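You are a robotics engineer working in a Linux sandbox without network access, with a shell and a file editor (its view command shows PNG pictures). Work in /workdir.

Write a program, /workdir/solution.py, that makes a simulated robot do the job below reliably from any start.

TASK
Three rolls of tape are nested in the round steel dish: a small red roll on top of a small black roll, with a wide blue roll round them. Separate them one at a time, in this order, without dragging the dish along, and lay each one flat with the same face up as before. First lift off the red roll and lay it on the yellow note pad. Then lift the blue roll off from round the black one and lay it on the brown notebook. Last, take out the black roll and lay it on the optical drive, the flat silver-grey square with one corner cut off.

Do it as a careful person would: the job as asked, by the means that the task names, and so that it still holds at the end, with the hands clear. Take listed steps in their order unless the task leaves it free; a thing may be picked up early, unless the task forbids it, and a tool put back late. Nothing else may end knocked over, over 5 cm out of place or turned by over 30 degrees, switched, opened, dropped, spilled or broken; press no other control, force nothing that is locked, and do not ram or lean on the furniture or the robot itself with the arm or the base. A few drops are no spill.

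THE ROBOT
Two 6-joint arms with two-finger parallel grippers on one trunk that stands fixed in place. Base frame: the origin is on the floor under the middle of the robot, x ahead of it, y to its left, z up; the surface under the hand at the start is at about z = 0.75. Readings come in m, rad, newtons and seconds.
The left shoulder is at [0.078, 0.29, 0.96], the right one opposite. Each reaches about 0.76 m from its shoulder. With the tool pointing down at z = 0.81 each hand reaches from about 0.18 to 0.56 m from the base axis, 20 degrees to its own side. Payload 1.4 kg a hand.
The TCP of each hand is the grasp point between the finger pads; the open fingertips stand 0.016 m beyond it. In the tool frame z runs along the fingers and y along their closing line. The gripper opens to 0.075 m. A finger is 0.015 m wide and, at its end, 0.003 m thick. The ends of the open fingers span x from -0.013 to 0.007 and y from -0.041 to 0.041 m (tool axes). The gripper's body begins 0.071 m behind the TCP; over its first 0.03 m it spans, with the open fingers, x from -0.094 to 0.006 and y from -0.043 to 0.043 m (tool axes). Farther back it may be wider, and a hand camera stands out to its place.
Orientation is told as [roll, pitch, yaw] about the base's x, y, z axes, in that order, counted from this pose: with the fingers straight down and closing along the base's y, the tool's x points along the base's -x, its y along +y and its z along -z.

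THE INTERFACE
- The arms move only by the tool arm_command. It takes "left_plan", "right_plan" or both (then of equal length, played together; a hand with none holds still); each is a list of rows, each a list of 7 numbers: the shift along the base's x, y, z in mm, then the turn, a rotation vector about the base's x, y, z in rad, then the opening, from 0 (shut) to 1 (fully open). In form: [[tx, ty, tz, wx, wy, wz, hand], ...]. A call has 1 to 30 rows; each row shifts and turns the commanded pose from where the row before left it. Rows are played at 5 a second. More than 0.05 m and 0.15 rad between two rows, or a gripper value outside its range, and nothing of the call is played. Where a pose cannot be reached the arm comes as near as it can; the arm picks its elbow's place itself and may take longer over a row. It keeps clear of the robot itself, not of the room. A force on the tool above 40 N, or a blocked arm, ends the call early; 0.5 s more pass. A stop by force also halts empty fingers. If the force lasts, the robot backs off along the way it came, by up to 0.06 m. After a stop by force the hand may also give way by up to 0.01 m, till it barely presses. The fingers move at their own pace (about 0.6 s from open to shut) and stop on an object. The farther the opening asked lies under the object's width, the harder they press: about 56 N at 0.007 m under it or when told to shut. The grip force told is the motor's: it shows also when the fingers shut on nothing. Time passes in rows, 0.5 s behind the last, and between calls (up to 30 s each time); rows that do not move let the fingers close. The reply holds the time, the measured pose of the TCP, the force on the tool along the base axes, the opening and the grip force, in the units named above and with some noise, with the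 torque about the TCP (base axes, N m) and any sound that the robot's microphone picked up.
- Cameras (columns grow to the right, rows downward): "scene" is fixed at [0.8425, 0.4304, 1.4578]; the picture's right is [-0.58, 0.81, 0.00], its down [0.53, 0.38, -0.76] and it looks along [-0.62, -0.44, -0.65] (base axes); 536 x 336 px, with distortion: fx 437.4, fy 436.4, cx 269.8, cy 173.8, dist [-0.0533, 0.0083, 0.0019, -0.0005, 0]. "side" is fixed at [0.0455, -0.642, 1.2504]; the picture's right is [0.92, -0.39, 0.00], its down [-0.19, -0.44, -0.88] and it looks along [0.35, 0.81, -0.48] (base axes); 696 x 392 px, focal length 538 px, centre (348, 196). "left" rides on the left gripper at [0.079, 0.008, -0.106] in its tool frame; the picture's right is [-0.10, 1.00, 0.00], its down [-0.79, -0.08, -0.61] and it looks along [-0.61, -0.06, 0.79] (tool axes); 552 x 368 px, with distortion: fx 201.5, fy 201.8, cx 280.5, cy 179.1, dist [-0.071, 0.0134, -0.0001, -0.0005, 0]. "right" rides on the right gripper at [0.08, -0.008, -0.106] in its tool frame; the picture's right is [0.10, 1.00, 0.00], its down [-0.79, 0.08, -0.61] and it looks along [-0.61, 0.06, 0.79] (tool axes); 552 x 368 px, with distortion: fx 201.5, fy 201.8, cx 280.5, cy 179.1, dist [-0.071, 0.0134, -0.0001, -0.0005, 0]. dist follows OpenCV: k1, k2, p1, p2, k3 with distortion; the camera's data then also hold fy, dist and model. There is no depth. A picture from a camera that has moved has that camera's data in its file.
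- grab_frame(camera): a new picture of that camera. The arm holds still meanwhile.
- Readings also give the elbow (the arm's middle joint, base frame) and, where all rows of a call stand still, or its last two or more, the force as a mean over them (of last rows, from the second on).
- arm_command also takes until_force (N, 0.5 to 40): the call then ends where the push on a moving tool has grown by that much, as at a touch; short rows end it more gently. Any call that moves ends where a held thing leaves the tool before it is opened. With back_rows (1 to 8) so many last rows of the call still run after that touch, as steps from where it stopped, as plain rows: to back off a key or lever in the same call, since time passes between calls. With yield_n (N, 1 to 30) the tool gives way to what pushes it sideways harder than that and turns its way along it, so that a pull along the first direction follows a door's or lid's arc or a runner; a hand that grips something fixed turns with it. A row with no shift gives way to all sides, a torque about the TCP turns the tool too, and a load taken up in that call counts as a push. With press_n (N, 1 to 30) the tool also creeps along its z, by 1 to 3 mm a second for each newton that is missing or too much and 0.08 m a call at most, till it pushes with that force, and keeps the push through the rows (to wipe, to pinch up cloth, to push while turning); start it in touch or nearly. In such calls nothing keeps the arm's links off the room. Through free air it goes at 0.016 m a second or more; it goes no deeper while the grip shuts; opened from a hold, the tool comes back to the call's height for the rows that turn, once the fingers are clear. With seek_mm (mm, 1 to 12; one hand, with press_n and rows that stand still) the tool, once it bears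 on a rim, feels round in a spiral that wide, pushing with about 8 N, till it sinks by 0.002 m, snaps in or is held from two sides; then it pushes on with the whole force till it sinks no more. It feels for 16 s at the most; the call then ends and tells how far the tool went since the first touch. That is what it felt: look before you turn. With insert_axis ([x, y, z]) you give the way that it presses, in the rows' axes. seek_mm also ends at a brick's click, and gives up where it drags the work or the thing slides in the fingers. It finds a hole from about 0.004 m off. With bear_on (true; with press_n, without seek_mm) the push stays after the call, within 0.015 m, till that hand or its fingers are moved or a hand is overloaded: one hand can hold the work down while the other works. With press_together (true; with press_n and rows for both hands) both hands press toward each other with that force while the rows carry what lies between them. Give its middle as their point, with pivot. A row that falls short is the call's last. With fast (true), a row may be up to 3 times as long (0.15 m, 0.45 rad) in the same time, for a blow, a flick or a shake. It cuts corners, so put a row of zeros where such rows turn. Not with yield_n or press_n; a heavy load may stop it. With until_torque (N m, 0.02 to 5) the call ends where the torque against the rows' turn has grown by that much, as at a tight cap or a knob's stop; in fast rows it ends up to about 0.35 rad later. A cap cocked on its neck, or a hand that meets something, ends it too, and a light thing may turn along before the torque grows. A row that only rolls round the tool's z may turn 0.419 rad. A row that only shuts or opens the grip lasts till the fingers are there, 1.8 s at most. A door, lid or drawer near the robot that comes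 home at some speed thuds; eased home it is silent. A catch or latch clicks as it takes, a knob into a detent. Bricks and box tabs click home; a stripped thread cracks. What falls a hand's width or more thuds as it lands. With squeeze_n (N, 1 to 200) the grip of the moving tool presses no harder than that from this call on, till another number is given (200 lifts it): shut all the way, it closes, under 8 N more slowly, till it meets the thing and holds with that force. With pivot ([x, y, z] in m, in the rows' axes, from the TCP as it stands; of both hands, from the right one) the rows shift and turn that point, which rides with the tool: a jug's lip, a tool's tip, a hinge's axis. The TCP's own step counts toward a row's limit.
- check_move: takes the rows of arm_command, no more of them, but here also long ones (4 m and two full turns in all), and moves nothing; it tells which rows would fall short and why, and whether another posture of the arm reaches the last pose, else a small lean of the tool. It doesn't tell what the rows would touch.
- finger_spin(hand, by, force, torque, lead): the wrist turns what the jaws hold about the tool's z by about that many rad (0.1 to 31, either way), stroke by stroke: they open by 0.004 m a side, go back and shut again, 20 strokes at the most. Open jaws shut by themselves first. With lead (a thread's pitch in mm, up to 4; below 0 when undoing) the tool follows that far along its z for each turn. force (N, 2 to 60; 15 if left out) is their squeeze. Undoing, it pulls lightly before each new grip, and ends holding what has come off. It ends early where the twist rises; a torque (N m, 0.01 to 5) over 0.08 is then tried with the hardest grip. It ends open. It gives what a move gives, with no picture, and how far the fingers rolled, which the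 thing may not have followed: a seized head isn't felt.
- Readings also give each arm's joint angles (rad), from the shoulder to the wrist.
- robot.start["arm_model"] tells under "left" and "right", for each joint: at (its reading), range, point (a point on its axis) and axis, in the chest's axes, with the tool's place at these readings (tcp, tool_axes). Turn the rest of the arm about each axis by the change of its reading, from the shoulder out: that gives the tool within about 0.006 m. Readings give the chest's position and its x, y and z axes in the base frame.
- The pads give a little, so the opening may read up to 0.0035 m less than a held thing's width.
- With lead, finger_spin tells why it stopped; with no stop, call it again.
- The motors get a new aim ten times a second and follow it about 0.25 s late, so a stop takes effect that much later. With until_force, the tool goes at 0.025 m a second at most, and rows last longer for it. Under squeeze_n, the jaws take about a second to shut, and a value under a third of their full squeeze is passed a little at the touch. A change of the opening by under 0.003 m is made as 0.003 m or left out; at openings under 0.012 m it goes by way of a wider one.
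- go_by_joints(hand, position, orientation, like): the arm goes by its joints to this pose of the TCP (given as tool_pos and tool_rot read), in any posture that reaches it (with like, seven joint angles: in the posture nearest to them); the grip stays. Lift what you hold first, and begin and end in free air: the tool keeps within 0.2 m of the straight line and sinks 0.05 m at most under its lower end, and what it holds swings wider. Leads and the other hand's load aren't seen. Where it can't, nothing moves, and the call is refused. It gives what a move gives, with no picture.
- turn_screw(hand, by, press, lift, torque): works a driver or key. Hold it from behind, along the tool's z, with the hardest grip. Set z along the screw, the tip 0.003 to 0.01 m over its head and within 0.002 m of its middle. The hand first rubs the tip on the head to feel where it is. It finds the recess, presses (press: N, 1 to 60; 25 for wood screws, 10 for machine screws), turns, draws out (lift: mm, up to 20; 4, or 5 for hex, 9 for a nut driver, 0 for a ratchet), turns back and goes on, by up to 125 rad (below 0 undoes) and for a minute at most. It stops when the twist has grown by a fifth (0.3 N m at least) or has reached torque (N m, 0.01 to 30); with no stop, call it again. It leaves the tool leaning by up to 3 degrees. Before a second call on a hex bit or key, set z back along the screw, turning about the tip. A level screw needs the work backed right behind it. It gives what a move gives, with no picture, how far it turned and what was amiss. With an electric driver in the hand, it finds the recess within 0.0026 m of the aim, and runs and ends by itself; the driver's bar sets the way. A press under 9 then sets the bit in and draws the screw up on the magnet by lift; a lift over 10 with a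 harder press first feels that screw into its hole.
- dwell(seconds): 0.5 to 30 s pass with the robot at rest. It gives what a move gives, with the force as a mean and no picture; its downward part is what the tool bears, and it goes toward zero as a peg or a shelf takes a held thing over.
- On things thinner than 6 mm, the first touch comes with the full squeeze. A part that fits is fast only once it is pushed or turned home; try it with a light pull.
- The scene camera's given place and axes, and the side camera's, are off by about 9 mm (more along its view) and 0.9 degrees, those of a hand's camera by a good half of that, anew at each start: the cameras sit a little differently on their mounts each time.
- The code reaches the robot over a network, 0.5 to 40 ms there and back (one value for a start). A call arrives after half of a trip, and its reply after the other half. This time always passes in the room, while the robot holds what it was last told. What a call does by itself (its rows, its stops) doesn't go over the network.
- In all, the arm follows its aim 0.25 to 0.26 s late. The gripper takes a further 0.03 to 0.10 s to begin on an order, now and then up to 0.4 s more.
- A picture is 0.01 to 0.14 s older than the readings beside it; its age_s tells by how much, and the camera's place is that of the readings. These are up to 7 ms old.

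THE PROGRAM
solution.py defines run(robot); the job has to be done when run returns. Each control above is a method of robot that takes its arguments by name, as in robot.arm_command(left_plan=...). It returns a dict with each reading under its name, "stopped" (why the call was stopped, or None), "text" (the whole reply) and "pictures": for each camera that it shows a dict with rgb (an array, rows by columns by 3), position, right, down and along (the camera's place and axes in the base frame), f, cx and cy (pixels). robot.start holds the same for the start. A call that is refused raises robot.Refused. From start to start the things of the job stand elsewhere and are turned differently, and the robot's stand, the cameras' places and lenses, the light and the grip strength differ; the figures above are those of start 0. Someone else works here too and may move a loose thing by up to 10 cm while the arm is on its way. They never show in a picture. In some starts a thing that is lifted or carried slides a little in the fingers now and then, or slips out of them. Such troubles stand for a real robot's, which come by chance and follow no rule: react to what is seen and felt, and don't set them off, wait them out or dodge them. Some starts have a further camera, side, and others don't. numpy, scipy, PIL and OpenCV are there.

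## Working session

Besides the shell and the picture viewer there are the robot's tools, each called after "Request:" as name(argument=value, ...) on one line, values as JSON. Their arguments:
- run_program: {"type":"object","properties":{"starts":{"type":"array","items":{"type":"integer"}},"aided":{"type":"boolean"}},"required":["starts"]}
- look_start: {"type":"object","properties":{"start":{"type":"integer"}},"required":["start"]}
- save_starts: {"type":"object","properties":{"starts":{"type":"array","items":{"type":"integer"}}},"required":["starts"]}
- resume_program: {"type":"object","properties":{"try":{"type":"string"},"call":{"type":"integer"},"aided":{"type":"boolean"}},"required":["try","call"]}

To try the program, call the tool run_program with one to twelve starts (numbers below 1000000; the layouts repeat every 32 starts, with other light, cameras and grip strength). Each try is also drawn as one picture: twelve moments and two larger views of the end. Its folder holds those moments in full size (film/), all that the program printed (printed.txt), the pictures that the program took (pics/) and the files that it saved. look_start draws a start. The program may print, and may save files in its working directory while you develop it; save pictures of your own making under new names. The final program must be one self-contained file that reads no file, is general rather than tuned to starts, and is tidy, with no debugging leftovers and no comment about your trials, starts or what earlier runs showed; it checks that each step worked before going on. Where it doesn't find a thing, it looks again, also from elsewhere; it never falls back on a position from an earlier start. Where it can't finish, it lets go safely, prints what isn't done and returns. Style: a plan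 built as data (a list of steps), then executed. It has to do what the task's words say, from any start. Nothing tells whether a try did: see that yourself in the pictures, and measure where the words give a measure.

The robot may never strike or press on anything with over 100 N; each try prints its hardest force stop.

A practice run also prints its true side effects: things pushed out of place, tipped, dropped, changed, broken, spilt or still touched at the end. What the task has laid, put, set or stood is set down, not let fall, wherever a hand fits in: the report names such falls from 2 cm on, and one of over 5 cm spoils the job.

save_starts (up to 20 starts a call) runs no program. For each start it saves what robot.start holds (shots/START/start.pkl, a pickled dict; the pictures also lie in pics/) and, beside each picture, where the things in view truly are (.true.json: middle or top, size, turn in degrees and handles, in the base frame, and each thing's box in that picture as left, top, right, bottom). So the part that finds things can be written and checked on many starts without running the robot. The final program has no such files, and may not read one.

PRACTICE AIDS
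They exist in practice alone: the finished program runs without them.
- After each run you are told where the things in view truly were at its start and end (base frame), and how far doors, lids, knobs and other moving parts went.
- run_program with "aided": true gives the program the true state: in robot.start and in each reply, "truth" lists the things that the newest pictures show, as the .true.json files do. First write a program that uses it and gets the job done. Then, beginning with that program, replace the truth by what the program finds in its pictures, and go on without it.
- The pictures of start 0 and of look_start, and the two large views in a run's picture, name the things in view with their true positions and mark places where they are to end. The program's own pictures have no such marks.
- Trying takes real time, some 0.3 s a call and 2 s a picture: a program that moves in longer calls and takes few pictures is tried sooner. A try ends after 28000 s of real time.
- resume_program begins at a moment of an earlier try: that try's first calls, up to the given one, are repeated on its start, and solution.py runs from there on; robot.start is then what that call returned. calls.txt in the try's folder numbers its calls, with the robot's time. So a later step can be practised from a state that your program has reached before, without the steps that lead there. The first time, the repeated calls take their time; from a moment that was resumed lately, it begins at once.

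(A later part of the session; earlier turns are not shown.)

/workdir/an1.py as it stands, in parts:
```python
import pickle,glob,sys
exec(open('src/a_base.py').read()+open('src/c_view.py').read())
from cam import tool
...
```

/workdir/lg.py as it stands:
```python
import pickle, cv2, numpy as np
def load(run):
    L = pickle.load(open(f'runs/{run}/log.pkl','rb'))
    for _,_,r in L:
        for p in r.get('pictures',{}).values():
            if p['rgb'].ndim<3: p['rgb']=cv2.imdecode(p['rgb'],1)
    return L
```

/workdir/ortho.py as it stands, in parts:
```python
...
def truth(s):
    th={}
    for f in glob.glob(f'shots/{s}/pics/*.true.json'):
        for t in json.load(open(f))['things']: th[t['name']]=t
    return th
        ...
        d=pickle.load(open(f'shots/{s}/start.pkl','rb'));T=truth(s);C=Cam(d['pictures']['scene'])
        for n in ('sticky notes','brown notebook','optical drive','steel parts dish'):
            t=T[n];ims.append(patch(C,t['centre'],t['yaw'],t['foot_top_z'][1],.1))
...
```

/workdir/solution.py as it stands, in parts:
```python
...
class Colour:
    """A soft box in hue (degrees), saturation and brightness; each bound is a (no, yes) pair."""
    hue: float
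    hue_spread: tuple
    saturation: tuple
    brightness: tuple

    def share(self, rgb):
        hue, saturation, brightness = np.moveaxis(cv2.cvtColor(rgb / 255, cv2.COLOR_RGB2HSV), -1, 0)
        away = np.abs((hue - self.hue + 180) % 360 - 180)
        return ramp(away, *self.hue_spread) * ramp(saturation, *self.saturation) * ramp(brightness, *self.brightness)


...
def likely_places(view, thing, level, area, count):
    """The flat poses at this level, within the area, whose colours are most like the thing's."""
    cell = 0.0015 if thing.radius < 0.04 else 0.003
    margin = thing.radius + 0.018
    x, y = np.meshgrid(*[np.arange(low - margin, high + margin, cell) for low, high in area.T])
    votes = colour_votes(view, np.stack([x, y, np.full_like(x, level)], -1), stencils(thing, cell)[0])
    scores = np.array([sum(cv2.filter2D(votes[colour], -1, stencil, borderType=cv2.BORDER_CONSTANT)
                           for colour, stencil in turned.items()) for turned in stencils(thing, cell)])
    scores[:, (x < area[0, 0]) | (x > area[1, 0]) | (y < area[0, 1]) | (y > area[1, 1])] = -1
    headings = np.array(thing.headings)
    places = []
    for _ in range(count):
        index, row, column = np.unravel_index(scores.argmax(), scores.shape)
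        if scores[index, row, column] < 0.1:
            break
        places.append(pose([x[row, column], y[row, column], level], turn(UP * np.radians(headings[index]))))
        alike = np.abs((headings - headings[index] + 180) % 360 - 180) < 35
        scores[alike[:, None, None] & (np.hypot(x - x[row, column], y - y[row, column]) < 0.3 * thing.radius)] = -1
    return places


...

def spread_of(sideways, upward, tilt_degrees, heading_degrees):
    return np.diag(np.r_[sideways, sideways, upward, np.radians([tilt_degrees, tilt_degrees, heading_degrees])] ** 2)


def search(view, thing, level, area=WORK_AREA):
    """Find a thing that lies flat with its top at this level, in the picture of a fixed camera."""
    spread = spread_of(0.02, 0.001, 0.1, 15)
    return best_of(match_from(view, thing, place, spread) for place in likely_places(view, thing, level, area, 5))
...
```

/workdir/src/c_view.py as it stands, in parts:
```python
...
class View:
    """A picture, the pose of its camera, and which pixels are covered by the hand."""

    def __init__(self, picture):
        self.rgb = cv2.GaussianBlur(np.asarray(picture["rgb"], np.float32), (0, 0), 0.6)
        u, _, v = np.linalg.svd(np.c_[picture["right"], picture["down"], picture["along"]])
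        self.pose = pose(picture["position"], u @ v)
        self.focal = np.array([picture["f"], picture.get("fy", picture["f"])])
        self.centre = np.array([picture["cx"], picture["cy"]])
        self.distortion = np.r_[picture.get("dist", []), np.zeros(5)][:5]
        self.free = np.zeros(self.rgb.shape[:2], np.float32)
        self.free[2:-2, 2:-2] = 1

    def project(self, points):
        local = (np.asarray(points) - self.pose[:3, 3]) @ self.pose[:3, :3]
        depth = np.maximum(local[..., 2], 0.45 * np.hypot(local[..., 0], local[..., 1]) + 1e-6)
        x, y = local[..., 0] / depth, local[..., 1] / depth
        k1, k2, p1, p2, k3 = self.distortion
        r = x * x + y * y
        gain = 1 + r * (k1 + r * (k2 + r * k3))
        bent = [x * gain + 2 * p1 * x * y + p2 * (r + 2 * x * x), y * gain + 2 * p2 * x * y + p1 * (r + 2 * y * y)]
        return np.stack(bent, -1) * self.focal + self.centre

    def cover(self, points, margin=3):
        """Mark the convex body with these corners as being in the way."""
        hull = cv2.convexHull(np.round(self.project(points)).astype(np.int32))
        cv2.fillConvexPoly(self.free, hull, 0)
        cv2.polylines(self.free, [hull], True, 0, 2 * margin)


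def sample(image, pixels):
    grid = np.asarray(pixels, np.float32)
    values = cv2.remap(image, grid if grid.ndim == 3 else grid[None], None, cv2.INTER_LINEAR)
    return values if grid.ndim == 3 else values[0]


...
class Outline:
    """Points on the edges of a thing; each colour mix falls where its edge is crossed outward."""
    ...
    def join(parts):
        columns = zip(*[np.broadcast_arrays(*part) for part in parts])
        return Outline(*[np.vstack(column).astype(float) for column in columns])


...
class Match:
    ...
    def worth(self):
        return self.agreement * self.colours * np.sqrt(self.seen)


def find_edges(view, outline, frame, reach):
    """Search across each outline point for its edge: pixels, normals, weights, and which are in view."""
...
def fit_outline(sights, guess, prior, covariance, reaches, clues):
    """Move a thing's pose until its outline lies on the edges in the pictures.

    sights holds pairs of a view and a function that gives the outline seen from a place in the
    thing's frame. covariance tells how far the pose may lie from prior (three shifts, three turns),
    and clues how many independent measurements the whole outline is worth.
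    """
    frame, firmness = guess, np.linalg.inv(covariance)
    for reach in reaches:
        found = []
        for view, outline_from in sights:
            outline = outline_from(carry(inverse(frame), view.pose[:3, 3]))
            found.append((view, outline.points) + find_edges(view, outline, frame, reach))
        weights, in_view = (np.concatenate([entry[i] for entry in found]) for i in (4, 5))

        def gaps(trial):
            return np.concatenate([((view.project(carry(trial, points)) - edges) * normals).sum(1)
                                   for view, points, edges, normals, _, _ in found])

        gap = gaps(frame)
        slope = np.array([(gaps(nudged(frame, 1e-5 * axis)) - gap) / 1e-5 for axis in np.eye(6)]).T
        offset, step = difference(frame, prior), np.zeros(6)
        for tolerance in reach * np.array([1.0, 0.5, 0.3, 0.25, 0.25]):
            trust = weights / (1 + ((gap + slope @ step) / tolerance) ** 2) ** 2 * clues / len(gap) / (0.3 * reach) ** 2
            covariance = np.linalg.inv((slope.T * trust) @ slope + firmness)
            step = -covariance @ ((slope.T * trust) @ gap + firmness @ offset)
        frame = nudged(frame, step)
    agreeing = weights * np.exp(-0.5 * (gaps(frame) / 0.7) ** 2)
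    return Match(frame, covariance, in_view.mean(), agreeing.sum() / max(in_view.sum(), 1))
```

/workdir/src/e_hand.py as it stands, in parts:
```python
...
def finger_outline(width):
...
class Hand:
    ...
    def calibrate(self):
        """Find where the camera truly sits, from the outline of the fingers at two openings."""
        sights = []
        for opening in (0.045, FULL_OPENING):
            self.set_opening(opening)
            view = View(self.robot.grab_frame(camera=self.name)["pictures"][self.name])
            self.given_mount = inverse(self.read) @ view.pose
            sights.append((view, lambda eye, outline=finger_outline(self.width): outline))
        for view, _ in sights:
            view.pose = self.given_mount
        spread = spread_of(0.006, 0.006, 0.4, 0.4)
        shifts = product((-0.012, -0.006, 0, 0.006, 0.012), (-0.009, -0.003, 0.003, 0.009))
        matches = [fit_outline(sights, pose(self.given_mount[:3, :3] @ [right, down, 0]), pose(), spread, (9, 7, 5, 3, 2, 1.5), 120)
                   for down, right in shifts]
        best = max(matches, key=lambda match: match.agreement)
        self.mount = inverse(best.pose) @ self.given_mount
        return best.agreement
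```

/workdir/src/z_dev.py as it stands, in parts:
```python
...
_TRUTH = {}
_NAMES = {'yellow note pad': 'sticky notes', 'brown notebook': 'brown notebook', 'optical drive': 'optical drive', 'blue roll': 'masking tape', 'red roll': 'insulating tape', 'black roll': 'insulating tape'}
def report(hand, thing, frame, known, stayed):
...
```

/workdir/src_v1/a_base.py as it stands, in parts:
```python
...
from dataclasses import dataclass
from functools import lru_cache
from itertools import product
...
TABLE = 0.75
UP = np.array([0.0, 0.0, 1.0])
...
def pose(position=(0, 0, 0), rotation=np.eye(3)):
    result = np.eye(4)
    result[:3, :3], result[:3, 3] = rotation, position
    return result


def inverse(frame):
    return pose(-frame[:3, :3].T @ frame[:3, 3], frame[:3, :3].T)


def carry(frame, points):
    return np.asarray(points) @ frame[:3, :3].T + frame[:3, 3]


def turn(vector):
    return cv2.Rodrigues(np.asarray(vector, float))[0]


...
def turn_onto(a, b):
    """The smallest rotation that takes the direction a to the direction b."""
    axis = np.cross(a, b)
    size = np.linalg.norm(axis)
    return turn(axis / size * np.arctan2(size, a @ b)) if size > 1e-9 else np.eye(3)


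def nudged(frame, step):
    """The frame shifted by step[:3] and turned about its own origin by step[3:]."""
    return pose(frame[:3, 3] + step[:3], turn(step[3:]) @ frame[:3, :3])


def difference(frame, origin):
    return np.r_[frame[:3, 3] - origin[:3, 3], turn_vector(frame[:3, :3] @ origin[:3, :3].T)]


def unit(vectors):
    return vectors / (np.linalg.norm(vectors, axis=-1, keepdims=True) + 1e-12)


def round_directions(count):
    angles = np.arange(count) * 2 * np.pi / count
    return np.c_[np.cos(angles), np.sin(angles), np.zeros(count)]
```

```bash
cd /workdir; python3 - <<'E'
p='src/c_view.py'; s=open(p).read()
s=s.replace('''    sights holds pairs of a view and a function that gives the outline seen from a place in the
    thing's frame. covariance tells how far the pose may lie from prior (three shifts, three turns),
    and clues how many independent measurements the whole outline is worth.
''','''    sights holds pairs of a view and an outline. covariance tells how far the pose may lie from prior
    (three shifts, three turns), and clues how many independent measurements the outline is worth.
''')
s=s.replace('''        found = []
        for view, outline_from in sights:
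            outline = outline_from(carry(inverse(frame), view.pose[:3, 3]))
            found.append((view, outline.points) + find_edges(view, outline, frame, reach))
''','''        found = [(view, outline.points) + find_edges(view, outline, frame, reach) for view, outline in sights]
''')
s=s.replace('''    def cover(self, points, margin=3):
        """Mark the convex body with these corners as being in the way."""
''','''    def cover(self, points):
        """Mark the convex body with these corners as being in the way."""
''').replace("cv2.polylines(self.free, [hull], True, 0, 2 * margin)","cv2.polylines(self.free, [hull], True, 0, 6)")
s=s.replace("which pixels are covered by the hand","which pixels show what lies on the table")
open(p,'w').write(s)
p='src/a_base.py'; s=open(p).read()
s=s.replace("from functools import lru_cache","from functools import cached_property, lru_cache")
s=s.replace("return pose(frame[:3, 3] + step[:3], turn(step[3:]) @ frame[:3, :3])\n","""return pose(frame[:3, 3] + step[:3], turn(step[3:]) @ frame[:3, :3])


def shifted(frames, shift):
    return pose(shift) @ frames


def lying(centre, heading=0.0, normal=UP):
    return pose(centre, turn_onto(UP, normal) @ turn(UP * heading))
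""")
s=s.replace("""def turn(vector):""","""def carry_each(frames, points):
    return np.einsum("nij,pj->npi", frames[:, :3, :3], points) + frames[:, None, :3, 3]


def turn(vector):""")
s=s.rstrip()+'''


def spread_of(sideways, upward, tilt_degrees, heading_degrees):
    """The covariance of a pose with these standard deviations."""
    return np.diag(np.r_[sideways, sideways, upward, np.radians([tilt_degrees, tilt_degrees, heading_degrees])] ** 2)
'''
open(p,'w').write(s)
E
cat > src/d_things.py <<'E'


# ---------------------------------------------------------------- the things and how they look

def ramp(values, low, high):
    return np.clip((values - low) / (high - low), 0, 1)


@dataclass(frozen=True)
class Colour:
    """A soft box in hue (degrees), saturation and brightness; each bound is a (no, yes) pair."""
    hue: float
    hue_spread: tuple
    saturation: tuple
    brightness: tuple

    def votes(self, rgb):
        """From +1 for a pixel of this colour to -1 for any other."""
        hue, saturation, brightness = np.moveaxis(cv2.cvtColor(rgb / 255, cv2.COLOR_RGB2HSV), -1, 0)
        away = np.abs((hue - self.hue + 180) % 360 - 180)
        share = ramp(away, *self.hue_spread) * ramp(saturation, *self.saturation) * ramp(brightness, *self.brightness)
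        return np.float32(2 * share - 1)


ANY_HUE = (400, 200)
RED_TAPE = Colour(0, (24, 14), (0.2, 0.38), (0.1, 0.2))
BLUE_TAPE = Colour(223, (18, 10), (0.22, 0.38), (0.28, 0.42))
BLACK_TAPE = Colour(0, ANY_HUE, (0.6, 0.4), (0.55, 0.35))
CARDBOARD = Colour(38, (35, 22), (0.08, 0.18), (0.08, 0.18))
STEEL = Colour(0, ANY_HUE, (0.27, 0.17), (0.06, 0.14))
YELLOW = Colour(60, (17, 11), (0.18, 0.28), (0.2, 0.35))
BROWN = Colour(39, (15, 9), (0.22, 0.36), (0.18, 0.32))
SKY_BLUE = Colour(200, (17, 10), (0.22, 0.4), (0.25, 0.4))
SILVER = Colour(0, ANY_HUE, (0.24, 0.15), (0.3, 0.44))


@dataclass(frozen=True)
class RoundThing:
    """A round thing; its frame lies in the middle of its upper face, z along its axis.

    Seen from above it shows bands (colour, inner and outer radius in mm, weight; a negative weight
    where the colour must not be) and rims (radius in mm, the colour mix that falls there).
    """
    name: str
    radius: float
    height: float
    bands: tuple
    rims: tuple

    headings = (0.0,)

    def patches(self, x, y):
        r = 1000 * np.hypot(x, y)
        return [(colour, (r > inner) & (r < outer), weight) for colour, inner, outer, weight in self.bands]

    @cached_property
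    def outline(self):
        out = round_directions(72)
        return Outline.join([(out * radius / 1000, np.cross(UP, out), out, mix) for radius, mix in self.rims])

    @cached_property
    def corners(self):
        rim = self.radius * round_directions(24)
        return np.vstack([rim, rim - self.height * UP])


@dataclass(frozen=True)
class Roll(RoundThing):
    hole: float

    clues = 40

    def distance(self, points):
        r, z = np.hypot(points[..., 0], points[..., 1]), points[..., 2]
        return np.max([self.hole - r, r - self.radius, z, -self.height - z], 0)


@dataclass(frozen=True)
class Dish(RoundThing):
    depth: float
    floor_radius: float

    clues = 5

    def distance(self, points):
        r, z = np.hypot(points[..., 0], points[..., 1]), points[..., 2]
        wall = 0.92 * (self.floor_radius - r) + 0.39 * (z + self.depth)
        return np.max([r - self.radius, z, np.minimum(z + self.depth, wall)], 0)


@dataclass(frozen=True)
class Support:
    """A flat thing that takes a roll; its frame lies in the middle of its top.

    Each face has a colour, the colour mix that falls at its edge, corners in mm, and the weights
    for its colour within and round it.
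    """
    name: str
    height: float
    faces: tuple
    headings: tuple

    clues = 16

    @cached_property
    def radius(self):
        return np.linalg.norm(self.outline.points, axis=1).max()

    def patches(self, x, y):
        parts = []
        for colour, _, corners, (within, around) in self.faces:
            depth = np.reshape([cv2.pointPolygonTest(np.float32(corners), spot, True)
                                for spot in zip(1000 * x.ravel(), 1000 * y.ravel())], x.shape)
            parts += [(colour, depth > 1, within), (colour, (depth < -3) & (depth > -16), around)]
        return parts

    @cached_property
    def outline(self):
        parts = []
        for _, mix, corners, _ in self.faces:
            corners = np.c_[corners, np.zeros(len(corners))] / 1000
            for a, b in zip(corners, np.roll(corners, -1, 0)):
                count = int(np.linalg.norm(b - a) / 0.004)
                points = a + (np.arange(count)[:, None] + 0.5) / count * (b - a)
                parts.append((points, unit(b - a), np.cross(unit(b - a), UP), mix))
        return Outline.join(parts)

    def distance(self, points):
        low, high = self.outline.points.min(0), self.outline.points.max(0)
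        return np.maximum(np.maximum(low - points, points - high)[..., :2].max(-1), points[..., 2])


def box(left, bottom, right, top):
    return (left, bottom), (right, bottom), (right, top), (left, top)


INTO_CORE = (-0.5, -0.5, 0)
RED = Roll("red roll", 0.031, 0.019,
           ((RED_TAPE, 21, 31, 0.55), (RED_TAPE, 3, 15, -0.25), (RED_TAPE, 34, 43, -0.2)),
           ((17, INTO_CORE), (20.2, (0, 1, 0)), (31, (1, -0.6, 0))), hole=0.017)
BLUE = Roll("blue roll", 0.056, 0.025,
            ((BLUE_TAPE, 42, 56, 0.55), (BLUE_TAPE, 24, 36, -0.25), (BLUE_TAPE, 59, 68, -0.2)),
            ((38, INTO_CORE), (41, (0.7, 0, -0.5)), (56, (-0.6, 0, 1))), hole=0.038)
BLACK = Roll("black roll", 0.031, 0.019,
             ((CARDBOARD, 17, 20.2, 0.45), (CARDBOARD, 21.2, 31, -0.25), (BLACK_TAPE, 21.2, 31, 0.3)),
             ((17, INTO_CORE), (20.2, (0.6, 0.4, 0))), hole=0.017)
DISH = Dish("steel dish", 0.075, 0.042, ((STEEL, 60, 73, 0.6), (STEEL, 79, 91, -0.4)),
            ((74.5, (0.9, 0.4, -0.4)),), depth=0.028, floor_radius=0.057)
PAD = Support("yellow note pad", 0.010,
              ((YELLOW, (0.5, 0.5, -0.2), box(-38, -38, 38, 38), (0.6, -0.4)),), tuple(range(0, 90, 10)))
NOTEBOOK = Support("brown notebook", 0.008,
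                   ((BROWN, (0.9, 0.4, -0.9), box(-50, -56, 50, 75), (0.35, -0.1)),
                    (SKY_BLUE, (-0.5, 0.2, 0.8), box(-50, -75, 50, -56), (0.4, -0.15))), tuple(range(0, 360, 10)))
DRIVE = Support("optical drive", 0.013,
                ((SILVER, (0, 0.2, 0.8), ((-64, -62), (64, -62), (64, 65), (-38.5, 65), (-38.5, 50), (-64, 29)),
                  (0.6, -0.4)),), tuple(range(0, 360, 10)))

DISH_FLOOR = TABLE + DISH.height - DISH.depth
FIRST_LEVELS = {RED: DISH_FLOOR + BLACK.height + RED.height, BLUE: DISH_FLOOR + BLUE.height,
                BLACK: DISH_FLOOR + BLACK.height,
                **{thing: TABLE + thing.height for thing in (DISH, PAD, NOTEBOOK, DRIVE)}}
WORK_AREA = np.array([[0.2, -0.7], [0.82, 0.7]])


# ---------------------------------------------------------------- finding things

def cell_for(thing):
    return 0.0015 if thing.radius < 0.04 else 0.003


@lru_cache(maxsize=None)
def stencils(thing):
    """The grid of points round a thing's middle and, for each heading, how much each colour counts there."""
    half = int((thing.radius + 0.018) / cell_for(thing))
    x, y = np.meshgrid(*[np.arange(-half, half + 1) * cell_for(thing)] * 2)
    weights = {}
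    for colour, area, weight in thing.patches(x, y):
        weights[colour] = weights.get(colour, 0) + np.float32(weight * area / area.sum())
    turns = [cv2.getRotationMatrix2D((half, half), -heading, 1) for heading in thing.headings]
    return np.stack([x, y, 0 * x], -1), [
        {colour: cv2.warpAffine(stencil, matrix, stencil.shape) for colour, stencil in weights.items()}
        for matrix in turns]


def colour_votes(view, points, colours):
    """For a grid of points: how free the view of each is, and each colour's votes there."""
    pixels = view.project(points)
    rgb, free = sample(view.rgb, pixels), sample(view.free, pixels)
    return free, {colour: colour.votes(rgb) * free for colour in colours}


def flat_guesses(view, thing, level, area):
    """The flat poses at this level, within the area, whose colours are most like the thing's."""
    margin, turned = thing.radius + 0.018, stencils(thing)[1]
    x, y = np.meshgrid(*[np.arange(low - margin, high + margin, cell_for(thing)) for low, high in area.T])
    votes = colour_votes(view, np.stack([x, y, np.full_like(x, level)], -1), turned[0])[1]
    scores = np.array([sum(cv2.filter2D(votes[colour], -1, stencil, borderType=cv2.BORDER_CONSTANT)
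                           for colour, stencil in weights.items()) for weights in turned])
    scores[:, (x < area[0, 0]) | (x > area[1, 0]) | (y < area[0, 1]) | (y > area[1, 1])] = -1
    headings = np.array(thing.headings)
    for _ in range(5):
        index, row, column = np.unravel_index(scores.argmax(), scores.shape)
        if scores[index, row, column] < 0.1:
            return
        yield lying([x[row, column], y[row, column], level], np.radians(headings[index]))
        alike = np.abs((headings - headings[index] + 180) % 360 - 180) < 35
        scores[alike[:, None, None] & (np.hypot(x - x[row, column], y - y[row, column]) < 0.3 * thing.radius)] = -1


def tilted_guesses(view, roll, area):
    """The poses of any tilt and height, within the area, whose colours are most like the roll's."""
    axes = [np.linspace(low, high, 80) for low, high in area.T] + [TABLE + np.array([0.02, 0.035, 0.05, 0.065])]
    centres = np.stack(np.meshgrid(*axes), -1).reshape(-1, 3)
    pixels = view.project(centres)
    slopes = np.float32(np.stack([(view.project(centres + 1e-3 * axis) - pixels) / 1e-3 for axis in np.eye(3)], 1))
    votes = {colour: colour.votes(view.rgb) * view.free for colour, *_ in roll.bands}
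    normals = np.vstack([np.sin(tilt) * round_directions(1 + int(17 * np.sin(tilt))) + np.cos(tilt) * UP
                         for tilt in np.radians([0, 20, 40, 60, 80])])
    scores = np.zeros((len(normals), len(centres)))
    for score, normal in zip(scores, normals):
        for colour, inner, outer, weight in roll.bands:
            ring = np.float32(round_directions(16) @ turn_onto(UP, normal).T * (inner + outer) / 2000)
            score += weight * sample(votes[colour], np.float32(pixels)[:, None] + ring @ slopes).mean(1)
        score[(view.pose[:3, 3] - centres) @ normal < 0] = -1
    for _ in range(24):
        index, place = np.unravel_index(scores.argmax(), scores.shape)
        yield lying(centres[place], 0, normals[index])
        near = np.linalg.norm(pixels - pixels[place], axis=1) < roll.radius * np.abs(slopes[place]).max() / 2
        scores[np.outer(normals @ normals[index] > 0.9, near)] = -1


def match_from(view, thing, guess, covariance):
    """Fit the thing's outline from a guess, then judge from -1 to 1 how well the colours agree."""
    pixels_per_metre = view.focal[0] / np.linalg.norm(guess[:3, 3] - view.pose[:3, 3])
    reaches = np.geomspace(np.clip(0.007 * pixels_per_metre, 3, 14), 1.5, 6)
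    match = fit_outline([(view, thing.outline)], guess, guess, covariance, reaches, thing.clues)
    points, (weights, *_) = stencils(thing)
    free, votes = colour_votes(view, carry(match.pose, points), weights)
    match.colours = (sum((votes[colour] * stencil).sum() for colour, stencil in weights.items())
                     / max(sum((free * np.abs(stencil)).sum() for stencil in weights.values()), 0.1))
    return match


def convincing(matches, seen=0.5, agreement=0.5):
    return [match for match in matches if match.seen > seen and match.agreement > agreement and match.colours > 0.3]


def best_of(matches):
    return max(matches, key=lambda match: match.worth, default=None)


def around(frame, distance=0.14):
    return np.array([frame[:2, 3] - distance, frame[:2, 3] + distance])
E
python3 - <<'E'
p='/workdir/src/e_hand.py'; s=open(p).read()
s=s.replace("sights.append((view, lambda eye, outline=finger_outline(self.width): outline))","sights.append((view, finger_outline(self.width)))")
open(p,'w').write(s)
E
cat > t_scene.py <<'E'
import pickle,glob,sys,time,json
exec(''.join(open(f).read() for f in ['src/a_base.py','src/c_view.py','src/d_things.py']))
from ortho import truth
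from lg import load
np.set_printoptions(precision=1,suppress=True,linewidth=170)
names={RED:'masking tape',BLUE:'masking tape',DISH:'masking tape',PAD:'sticky notes',NOTEBOOK:'brown notebook',DRIVE:'optical drive'}
def pics(cam):
    for s in sorted(int(x[6:]) for x in glob.glob('shots/*')):
        d=pickle.load(open(f'shots/{s}/start.pkl','rb'))
        if cam in d['pictures']: yield s,d['pictures'][cam]
    if cam=='scene':
      for r in sorted(glob.glob('runs/00[79]_*')):
        L=load(r[5:]); yield int(r.split('start')[1]),[x[2]['pictures']['scene'] for x in L[1:] if x[1].get('camera')=='scene'][0]
for cam in sys.argv[1:]:
  S={t:[] for t in names};F={t:[0] for t in names};t0=time.time()
  for s,p in pics(cam):
    T=truth(s);V=View(p);E={}
    for th,n in names.items():
        Ms=[match_from(V,th,g,spread_of(.02,.001,.1,15)) for g in flat_guesses(V,th,FIRST_LEVELS[th],WORK_AREA)]
        F[th]+=[m.worth for m in convincing(Ms) if np.linalg.norm(m.pose[:2,3]-T[n]['centre'][:2])>.06]
        M=best_of(convincing(Ms))
        if M is None: print(cam,s,th.name,'missing',[np.round([m.seen,m.agreement,m.colours],2).tolist() for m in Ms[:2]]) if th is not DISH else 0;continue
        E[th]=e=(M.pose[:2,3]-T[n]['centre'][:2])*1000
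        rel=e-E.get(RED,e);S[th].append([M.seen,M.agreement,M.colours,np.hypot(*e)/100,np.hypot(*rel)/100])
        if np.hypot(*rel)>20 or np.hypot(*e)>50: print(cam,s,th.name,e,np.round(S[th][-1],2).tolist())
  for th in S: print(th.name,len(S[th]),'min',np.min(S[th],0).round(2).tolist(),'med',np.median(S[th],0).round(2).tolist(),'max',np.max(S[th],0).round(2).tolist()[3:],'false %.2f'%max(F[th]))
  print(time.time()-t0)
E
python3 t_scene.py scene
```

```text
red roll 60 min [1.0, 0.59, 0.65, 0.03, 0.0] med [1.0, 0.8, 0.82, 0.17, 0.0] max [0.39, 0.0] false 0.00
blue roll 60 min [1.0, 0.55, 0.58, 0.03, 0.0] med [1.0, 0.72, 0.81, 0.17, 0.01] max [0.41, 0.04] false 0.00Traceback (most recent call last):
  File "/workdir/t_scene.py", line 26, in <module>
    for th in S: print(th.name,len(S[th]),'min',np.min(S[th],0).round(2).tolist(),'med',np.median(S[th],0).round(2).tolist(),'max',np.max(S[th],0).round(2).tolist()[3:],'false %.2f'%max(F[th]))
                                                ~~~~~~^^^^^^^^^
    return _wrapreduction(a, np.minimum, 'min', axis, None, out,
                          keepdims=keepdims, initial=initial, where=where)
    return ufunc.reduce(obj, axis, dtype, out, **passkwargs)
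           ~~~~~~~~~~~~^^^^^^^^^^^^^^^^^^^^^^^^^^^^^^^^^^^^^
ValueError: zero-size array to reduction operation minimum which has no identity
```

```bash
cd /workdir && ls && cat build.sh && cat src/a_base.py && cat src/c_view.py
```

```text
__pycache__
an1.pkl
an1.py
build.sh
cam.py
cols.py
dbg.py
fing.pkl
fing1.py
fing2.py
fing_fit.pkl
kin.py
lg.py
mont.py
ortho.py
pics
probe2.py
replay.py
runs
shots
sm.py
solution.py
src
src_v1
start0
t_scene.py
tab.py
v
#!/bin/bash
cd /workdir
if [ "$1" = final ]; then cat src/[a-y]_*.py | grep -vE '^\s*(note|show|report)\(' > solution.py; else cat src/[a-z]_*.py > solution.py; fi
python3 -m py_compile solution.py
"""Take three nested tape rolls out of their dish and lay each one on its own support."""

from dataclasses import dataclass
from functools import cached_property, lru_cache
from itertools import product

import cv2
import numpy as np
from scipy import ndimage
from scipy.spatial.transform import Rotation

TABLE = 0.75
UP = np.array([0.0, 0.0, 1.0])
FINGERS_DOWN = np.diag([-1.0, 1.0, -1.0])
FULL_OPENING = 0.075


# ---------------------------------------------------------------- geometry

def pose(position=(0, 0, 0), rotation=np.eye(3)):
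    result = np.eye(4)
    result[:3, :3], result[:3, 3] = rotation, position
    return result


def inverse(frame):
    return pose(-frame[:3, :3].T @ frame[:3, 3], frame[:3, :3].T)


def carry(frame, points):
    return np.asarray(points) @ frame[:3, :3].T + frame[:3, 3]


def carry_each(frames, points):
    return np.einsum("nij,pj->npi", frames[:, :3, :3], points) + frames[:, None, :3, 3]


def turn(vector):
    return cv2.Rodrigues(np.asarray(vector, float))[0]


def turn_vector(rotation):
    return Rotation.from_matrix(rotation).as_rotvec()


def turn_onto(a, b):
    """The smallest rotation that takes the direction a to the direction b."""
    axis = np.cross(a, b)
    size = np.linalg.norm(axis)
    return turn(axis / size * np.arctan2(size, a @ b)) if size > 1e-9 else np.eye(3)


def nudged(frame, step):
    """The frame shifted by step[:3] and turned about its own origin by step[3:]."""
    return pose(frame[:3, 3] + step[:3], turn(step[3:]) @ frame[:3, :3])


def shifted(frames, shift):
    return pose(shift) @ frames


def lying(centre, heading=0.0, normal=UP):
    return pose(centre, turn_onto(UP, normal) @ turn(UP * heading))


def difference(frame, origin):
    return np.r_[frame[:3, 3] - origin[:3, 3], turn_vector(frame[:3, :3] @ origin[:3, :3].T)]


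def unit(vectors):
    return vectors / (np.linalg.norm(vectors, axis=-1, keepdims=True) + 1e-12)


def round_directions(count):
    angles = np.arange(count) * 2 * np.pi / count
    return np.c_[np.cos(angles), np.sin(angles), np.zeros(count)]


def spread_of(sideways, upward, tilt_degrees, heading_degrees):
    """The covariance of a pose with these standard deviations."""
    return np.diag(np.r_[sideways, sideways, upward, np.radians([tilt_degrees, tilt_degrees, heading_degrees])] ** 2)


# ---------------------------------------------------------------- pictures

class View:
    """A picture, the pose of its camera, and which pixels show what lies on the table."""

    def __init__(self, picture):
        self.rgb = cv2.GaussianBlur(np.asarray(picture["rgb"], np.float32), (0, 0), 0.6)
        u, _, v = np.linalg.svd(np.c_[picture["right"], picture["down"], picture["along"]])
        self.pose = pose(picture["position"], u @ v)
        self.focal = np.array([picture["f"], picture.get("fy", picture["f"])])
        self.centre = np.array([picture["cx"], picture["cy"]])
        self.distortion = np.r_[picture.get("dist", []), np.zeros(5)][:5]
        self.free = np.zeros(self.rgb.shape[:2], np.float32)
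        self.free[2:-2, 2:-2] = 1

    def project(self, points):
        local = (np.asarray(points) - self.pose[:3, 3]) @ self.pose[:3, :3]
        depth = np.maximum(local[..., 2], 0.45 * np.hypot(local[..., 0], local[..., 1]) + 1e-6)
        x, y = local[..., 0] / depth, local[..., 1] / depth
        k1, k2, p1, p2, k3 = self.distortion
        r = x * x + y * y
        gain = 1 + r * (k1 + r * (k2 + r * k3))
        bent = [x * gain + 2 * p1 * x * y + p2 * (r + 2 * x * x), y * gain + 2 * p2 * x * y + p1 * (r + 2 * y * y)]
        return np.stack(bent, -1) * self.focal + self.centre

    def cover(self, points):
        """Mark the convex body with these corners as being in the way."""
        hull = cv2.convexHull(np.round(self.project(points)).astype(np.int32))
        cv2.fillConvexPoly(self.free, hull, 0)
        cv2.polylines(self.free, [hull], True, 0, 6)


def sample(image, pixels):
    grid = np.asarray(pixels, np.float32)
    values = cv2.remap(image, grid if grid.ndim == 3 else grid[None], None, cv2.INTER_LINEAR)
    return values if grid.ndim == 3 else values[0]


@dataclass
class Outline:
    """Points on the edges of a thing; each colour mix falls where its edge is crossed outward."""
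    points: np.ndarray
    along: np.ndarray
    outward: np.ndarray
    mix: np.ndarray

    @staticmethod
    def join(parts):
        columns = zip(*[np.broadcast_arrays(*part) for part in parts])
        return Outline(*[np.vstack(column).astype(float) for column in columns])


@dataclass
class Match:
    """A fitted pose, the share of its outline in view, and the share of that with an edge under it."""
    pose: np.ndarray
    covariance: np.ndarray
    seen: float
    agreement: float
    colours: float = 0.0

    @property
    def worth(self):
        return self.agreement * self.colours * np.sqrt(self.seen)


def find_edges(view, outline, frame, reach):
    """Search across each outline point for its edge: pixels, normals, weights, and which are in view."""
    pixels = view.project(carry(frame, outline.points))
    along = unit(view.project(carry(frame, outline.points + 1e-4 * outline.along)) - pixels)
    outward = view.project(carry(frame, outline.points + 1e-4 * outline.outward)) - pixels
    normals = along[:, ::-1] * [1, -1]
    normals *= np.sign((normals * outward).sum(1))[:, None]
    steps = np.arange(-reach - 1.5, reach + 1.51, 0.5)
    track = pixels[:, None] + normals[:, None] * steps[:, None]
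    profile = np.einsum("nsc,nc->ns", sample(view.rgb, track), outline.mix)
    fall = -2 * ndimage.gaussian_filter1d(profile, 1.0, axis=1, order=1, mode="nearest")
    left, middle, right = fall[:, 2:-4], fall[:, 3:-3], fall[:, 4:-2]
    peaks = (middle >= left) & (middle > right) & (middle > 0) & (sample(view.free, track)[:, 3:-3] > 0.99)
    worth = np.sqrt(np.abs(middle)) * np.exp(-0.5 * (steps[3:-3] / reach) ** 2) * peaks
    best = (np.arange(len(pixels)), worth.argmax(1))
    bend = np.minimum(left[best] - 2 * middle[best] + right[best], -1e-6)
    offsets = steps[3:-3][best[1]] + 0.25 * np.clip((left[best] - right[best]) / bend, -2, 2)
    in_view = sample(view.free, pixels) > 0.99
    weights = np.clip((middle[best] - 2.0) / 5.0, 0, 1) * peaks[best] * in_view
    return pixels + normals * offsets[:, None], normals, weights, in_view


def fit_outline(sights, guess, prior, covariance, reaches, clues):
    """Move a thing's pose until its outline lies on the edges in the pictures.

    sights holds pairs of a view and an outline. covariance tells how far the pose may lie from prior
    (three shifts, three turns), and clues how many independent measurements the outline is worth.
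    """
    frame, firmness = guess, np.linalg.inv(covariance)
    for reach in reaches:
        found = [(view, outline.points) + find_edges(view, outline, frame, reach) for view, outline in sights]
        weights, in_view = (np.concatenate([entry[i] for entry in found]) for i in (4, 5))

        def gaps(trial):
            return np.concatenate([((view.project(carry(trial, points)) - edges) * normals).sum(1)
                                   for view, points, edges, normals, _, _ in found])

        gap = gaps(frame)
        slope = np.array([(gaps(nudged(frame, 1e-5 * axis)) - gap) / 1e-5 for axis in np.eye(6)]).T
        offset, step = difference(frame, prior), np.zeros(6)
        for tolerance in reach * np.array([1.0, 0.5, 0.3, 0.25, 0.25]):
            trust = weights / (1 + ((gap + slope @ step) / tolerance) ** 2) ** 2 * clues / len(gap) / (0.3 * reach) ** 2
            covariance = np.linalg.inv((slope.T * trust) @ slope + firmness)
            step = -covariance @ ((slope.T * trust) @ gap + firmness @ offset)
        frame = nudged(frame, step)
    agreeing = weights * np.exp(-0.5 * (gaps(frame) / 0.7) ** 2)
    return Match(frame, covariance, in_view.mean(), agreeing.sum() / max(in_view.sum(), 1))
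```

```bash
cd /workdir && cat src/d_things.py
```

```text
# ---------------------------------------------------------------- the things and how they look

def ramp(values, low, high):
    return np.clip((values - low) / (high - low), 0, 1)


@dataclass(frozen=True)
class Colour:
    """A soft box in hue (degrees), saturation and brightness; each bound is a (no, yes) pair."""
    hue: float
    hue_spread: tuple
    saturation: tuple
    brightness: tuple

    def votes(self, rgb):
        """From +1 for a pixel of this colour to -1 for any other."""
        hue, saturation, brightness = np.moveaxis(cv2.cvtColor(rgb / 255, cv2.COLOR_RGB2HSV), -1, 0)
        away = np.abs((hue - self.hue + 180) % 360 - 180)
        share = ramp(away, *self.hue_spread) * ramp(saturation, *self.saturation) * ramp(brightness, *self.brightness)
        return np.float32(2 * share - 1)


ANY_HUE = (400, 200)
RED_TAPE = Colour(0, (24, 14), (0.2, 0.38), (0.1, 0.2))
BLUE_TAPE = Colour(223, (18, 10), (0.22, 0.38), (0.28, 0.42))
BLACK_TAPE = Colour(0, ANY_HUE, (0.6, 0.4), (0.55, 0.35))
CARDBOARD = Colour(38, (35, 22), (0.08, 0.18), (0.08, 0.18))
STEEL = Colour(0, ANY_HUE, (0.27, 0.17), (0.06, 0.14))
YELLOW = Colour(60, (17, 11), (0.18, 0.28), (0.2, 0.35))
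BROWN = Colour(39, (15, 9), (0.22, 0.36), (0.18, 0.32))
SKY_BLUE = Colour(200, (17, 10), (0.22, 0.4), (0.25, 0.4))
SILVER = Colour(0, ANY_HUE, (0.24, 0.15), (0.3, 0.44))


@dataclass(frozen=True)
class RoundThing:
    """A round thing; its frame lies in the middle of its upper face, z along its axis.

    Seen from above it shows bands (colour, inner and outer radius in mm, weight; a negative weight
    where the colour must not be) and rims (radius in mm, the colour mix that falls there).
    """
    name: str
    radius: float
    height: float
    bands: tuple
    rims: tuple

    headings = (0.0,)

    def patches(self, x, y):
        r = 1000 * np.hypot(x, y)
        return [(colour, (r > inner) & (r < outer), weight) for colour, inner, outer, weight in self.bands]

    @cached_property
    def outline(self):
        out = round_directions(72)
        return Outline.join([(out * radius / 1000, np.cross(UP, out), out, mix) for radius, mix in self.rims])

    @cached_property
    def corners(self):
        rim = self.radius * round_directions(24)
        return np.vstack([rim, rim - self.height * UP])


@dataclass(frozen=True)
class Roll(RoundThing):
    hole: float

    clues = 40

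    def distance(self, points):
        r, z = np.hypot(points[..., 0], points[..., 1]), points[..., 2]
        return np.max([self.hole - r, r - self.radius, z, -self.height - z], 0)


@dataclass(frozen=True)
class Dish(RoundThing):
    depth: float
    floor_radius: float

    clues = 5

    def distance(self, points):
        r, z = np.hypot(points[..., 0], points[..., 1]), points[..., 2]
        wall = 0.92 * (self.floor_radius - r) + 0.39 * (z + self.depth)
        return np.max([r - self.radius, z, np.minimum(z + self.depth, wall)], 0)


@dataclass(frozen=True)
class Support:
    """A flat thing that takes a roll; its frame lies in the middle of its top.

    Each face has a colour, the colour mix that falls at its edge, corners in mm, and the weights
    for its colour within and round it.
    """
    name: str
    height: float
    faces: tuple
    headings: tuple

    clues = 16

    @cached_property
    def radius(self):
        return np.linalg.norm(self.outline.points, axis=1).max()

    def patches(self, x, y):
        parts = []
        for colour, _, corners, (within, around) in self.faces:
            depth = np.reshape([cv2.pointPolygonTest(np.float32(corners), spot, True)
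                                for spot in zip(1000 * x.ravel(), 1000 * y.ravel())], x.shape)
            parts += [(colour, depth > 1, within), (colour, (depth < -3) & (depth > -16), around)]
        return parts

    @cached_property
    def outline(self):
        parts = []
        for _, mix, corners, _ in self.faces:
            corners = np.c_[corners, np.zeros(len(corners))] / 1000
            for a, b in zip(corners, np.roll(corners, -1, 0)):
                count = int(np.linalg.norm(b - a) / 0.004)
                points = a + (np.arange(count)[:, None] + 0.5) / count * (b - a)
                parts.append((points, unit(b - a), np.cross(unit(b - a), UP), mix))
        return Outline.join(parts)

    def distance(self, points):
        low, high = self.outline.points.min(0), self.outline.points.max(0)
        return np.maximum(np.maximum(low - points, points - high)[..., :2].max(-1), points[..., 2])


def box(left, bottom, right, top):
    return (left, bottom), (right, bottom), (right, top), (left, top)


INTO_CORE = (-0.5, -0.5, 0)
RED = Roll("red roll", 0.031, 0.019,
           ((RED_TAPE, 21, 31, 0.55), (RED_TAPE, 3, 15, -0.25), (RED_TAPE, 34, 43, -0.2)),
           ((17, INTO_CORE), (20.2, (0, 1, 0)), (31, (1, -0.6, 0))), hole=0.017)
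BLUE = Roll("blue roll", 0.056, 0.025,
            ((BLUE_TAPE, 42, 56, 0.55), (BLUE_TAPE, 24, 36, -0.25), (BLUE_TAPE, 59, 68, -0.2)),
            ((38, INTO_CORE), (41, (0.7, 0, -0.5)), (56, (-0.6, 0, 1))), hole=0.038)
BLACK = Roll("black roll", 0.031, 0.019,
             ((CARDBOARD, 17, 20.2, 0.45), (CARDBOARD, 21.2, 31, -0.25), (BLACK_TAPE, 21.2, 31, 0.3)),
             ((17, INTO_CORE), (20.2, (0.6, 0.4, 0))), hole=0.017)
DISH = Dish("steel dish", 0.075, 0.042, ((STEEL, 60, 73, 0.6), (STEEL, 79, 91, -0.4)),
            ((74.5, (0.9, 0.4, -0.4)),), depth=0.028, floor_radius=0.057)
PAD = Support("yellow note pad", 0.010,
              ((YELLOW, (0.5, 0.5, -0.2), box(-38, -38, 38, 38), (0.6, -0.4)),), tuple(range(0, 90, 10)))
NOTEBOOK = Support("brown notebook", 0.008,
                   ((BROWN, (0.9, 0.4, -0.9), box(-50, -56, 50, 75), (0.35, -0.1)),
                    (SKY_BLUE, (-0.5, 0.2, 0.8), box(-50, -75, 50, -56), (0.4, -0.15))), tuple(range(0, 360, 10)))
DRIVE = Support("optical drive", 0.013,
                ((SILVER, (0, 0.2, 0.8), ((-64, -62), (64, -62), (64, 65), (-38.5, 65), (-38.5, 50), (-64, 29)),
                  (0.6, -0.4)),), tuple(range(0, 360, 10)))

DISH_FLOOR = TABLE + DISH.height - DISH.depth
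FIRST_LEVELS = {RED: DISH_FLOOR + BLACK.height + RED.height, BLUE: DISH_FLOOR + BLUE.height,
                BLACK: DISH_FLOOR + BLACK.height,
                **{thing: TABLE + thing.height for thing in (DISH, PAD, NOTEBOOK, DRIVE)}}
WORK_AREA = np.array([[0.2, -0.7], [0.82, 0.7]])


# ---------------------------------------------------------------- finding things

def cell_for(thing):
    return 0.0015 if thing.radius < 0.04 else 0.003


@lru_cache(maxsize=None)
def stencils(thing):
    """The grid of points round a thing's middle and, for each heading, how much each colour counts there."""
    half = int((thing.radius + 0.018) / cell_for(thing))
    x, y = np.meshgrid(*[np.arange(-half, half + 1) * cell_for(thing)] * 2)
    weights = {}
    for colour, area, weight in thing.patches(x, y):
        weights[colour] = weights.get(colour, 0) + np.float32(weight * area / area.sum())
    turns = [cv2.getRotationMatrix2D((half, half), -heading, 1) for heading in thing.headings]
    return np.stack([x, y, 0 * x], -1), [
        {colour: cv2.warpAffine(stencil, matrix, stencil.shape) for colour, stencil in weights.items()}
        for matrix in turns]


def colour_votes(view, points, colours):
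    """For a grid of points: how free the view of each is, and each colour's votes there."""
    pixels = view.project(points)
    rgb, free = sample(view.rgb, pixels), sample(view.free, pixels)
    return free, {colour: colour.votes(rgb) * free for colour in colours}


def flat_guesses(view, thing, level, area):
    """The flat poses at this level, within the area, whose colours are most like the thing's."""
    margin, turned = thing.radius + 0.018, stencils(thing)[1]
    x, y = np.meshgrid(*[np.arange(low - margin, high + margin, cell_for(thing)) for low, high in area.T])
    votes = colour_votes(view, np.stack([x, y, np.full_like(x, level)], -1), turned[0])[1]
    scores = np.array([sum(cv2.filter2D(votes[colour], -1, stencil, borderType=cv2.BORDER_CONSTANT)
                           for colour, stencil in weights.items()) for weights in turned])
    scores[:, (x < area[0, 0]) | (x > area[1, 0]) | (y < area[0, 1]) | (y > area[1, 1])] = -1
    headings = np.array(thing.headings)
    for _ in range(5):
        index, row, column = np.unravel_index(scores.argmax(), scores.shape)
        if scores[index, row, column] < 0.1:
            return
        yield lying([x[row, column], y[row, column], level], np.radians(headings[index]))
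        alike = np.abs((headings - headings[index] + 180) % 360 - 180) < 35
        scores[alike[:, None, None] & (np.hypot(x - x[row, column], y - y[row, column]) < 0.3 * thing.radius)] = -1


def tilted_guesses(view, roll, area):
    """The poses of any tilt and height, within the area, whose colours are most like the roll's."""
    axes = [np.linspace(low, high, 80) for low, high in area.T] + [TABLE + np.array([0.02, 0.035, 0.05, 0.065])]
    centres = np.stack(np.meshgrid(*axes), -1).reshape(-1, 3)
    pixels = view.project(centres)
    slopes = np.float32(np.stack([(view.project(centres + 1e-3 * axis) - pixels) / 1e-3 for axis in np.eye(3)], 1))
    votes = {colour: colour.votes(view.rgb) * view.free for colour, *_ in roll.bands}
    normals = np.vstack([np.sin(tilt) * round_directions(1 + int(17 * np.sin(tilt))) + np.cos(tilt) * UP
                         for tilt in np.radians([0, 20, 40, 60, 80])])
    scores = np.zeros((len(normals), len(centres)))
    for score, normal in zip(scores, normals):
        for colour, inner, outer, weight in roll.bands:
            ring = np.float32(round_directions(16) @ turn_onto(UP, normal).T * (inner + outer) / 2000)
            score += weight * sample(votes[colour], np.float32(pixels)[:, None] + ring @ slopes).mean(1)
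        score[(view.pose[:3, 3] - centres) @ normal < 0] = -1
    for _ in range(24):
        index, place = np.unravel_index(scores.argmax(), scores.shape)
        yield lying(centres[place], 0, normals[index])
        near = np.linalg.norm(pixels - pixels[place], axis=1) < roll.radius * np.abs(slopes[place]).max() / 2
        scores[np.outer(normals @ normals[index] > 0.9, near)] = -1


def match_from(view, thing, guess, covariance):
    """Fit the thing's outline from a guess, then judge from -1 to 1 how well the colours agree."""
    pixels_per_metre = view.focal[0] / np.linalg.norm(guess[:3, 3] - view.pose[:3, 3])
    reaches = np.geomspace(np.clip(0.007 * pixels_per_metre, 3, 14), 1.5, 6)
    match = fit_outline([(view, thing.outline)], guess, guess, covariance, reaches, thing.clues)
    points, (weights, *_) = stencils(thing)
    free, votes = colour_votes(view, carry(match.pose, points), weights)
    match.colours = (sum((votes[colour] * stencil).sum() for colour, stencil in weights.items())
                     / max(sum((free * np.abs(stencil)).sum() for stencil in weights.values()), 0.1))
    return match


def convincing(matches, seen=0.5, agreement=0.5):
    return [match for match in matches if match.seen > seen and match.agreement > agreement and match.colours > 0.3]


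def best_of(matches):
    return max(matches, key=lambda match: match.worth, default=None)


def around(frame, distance=0.14):
    return np.array([frame[:2, 3] - distance, frame[:2, 3] + distance])
```

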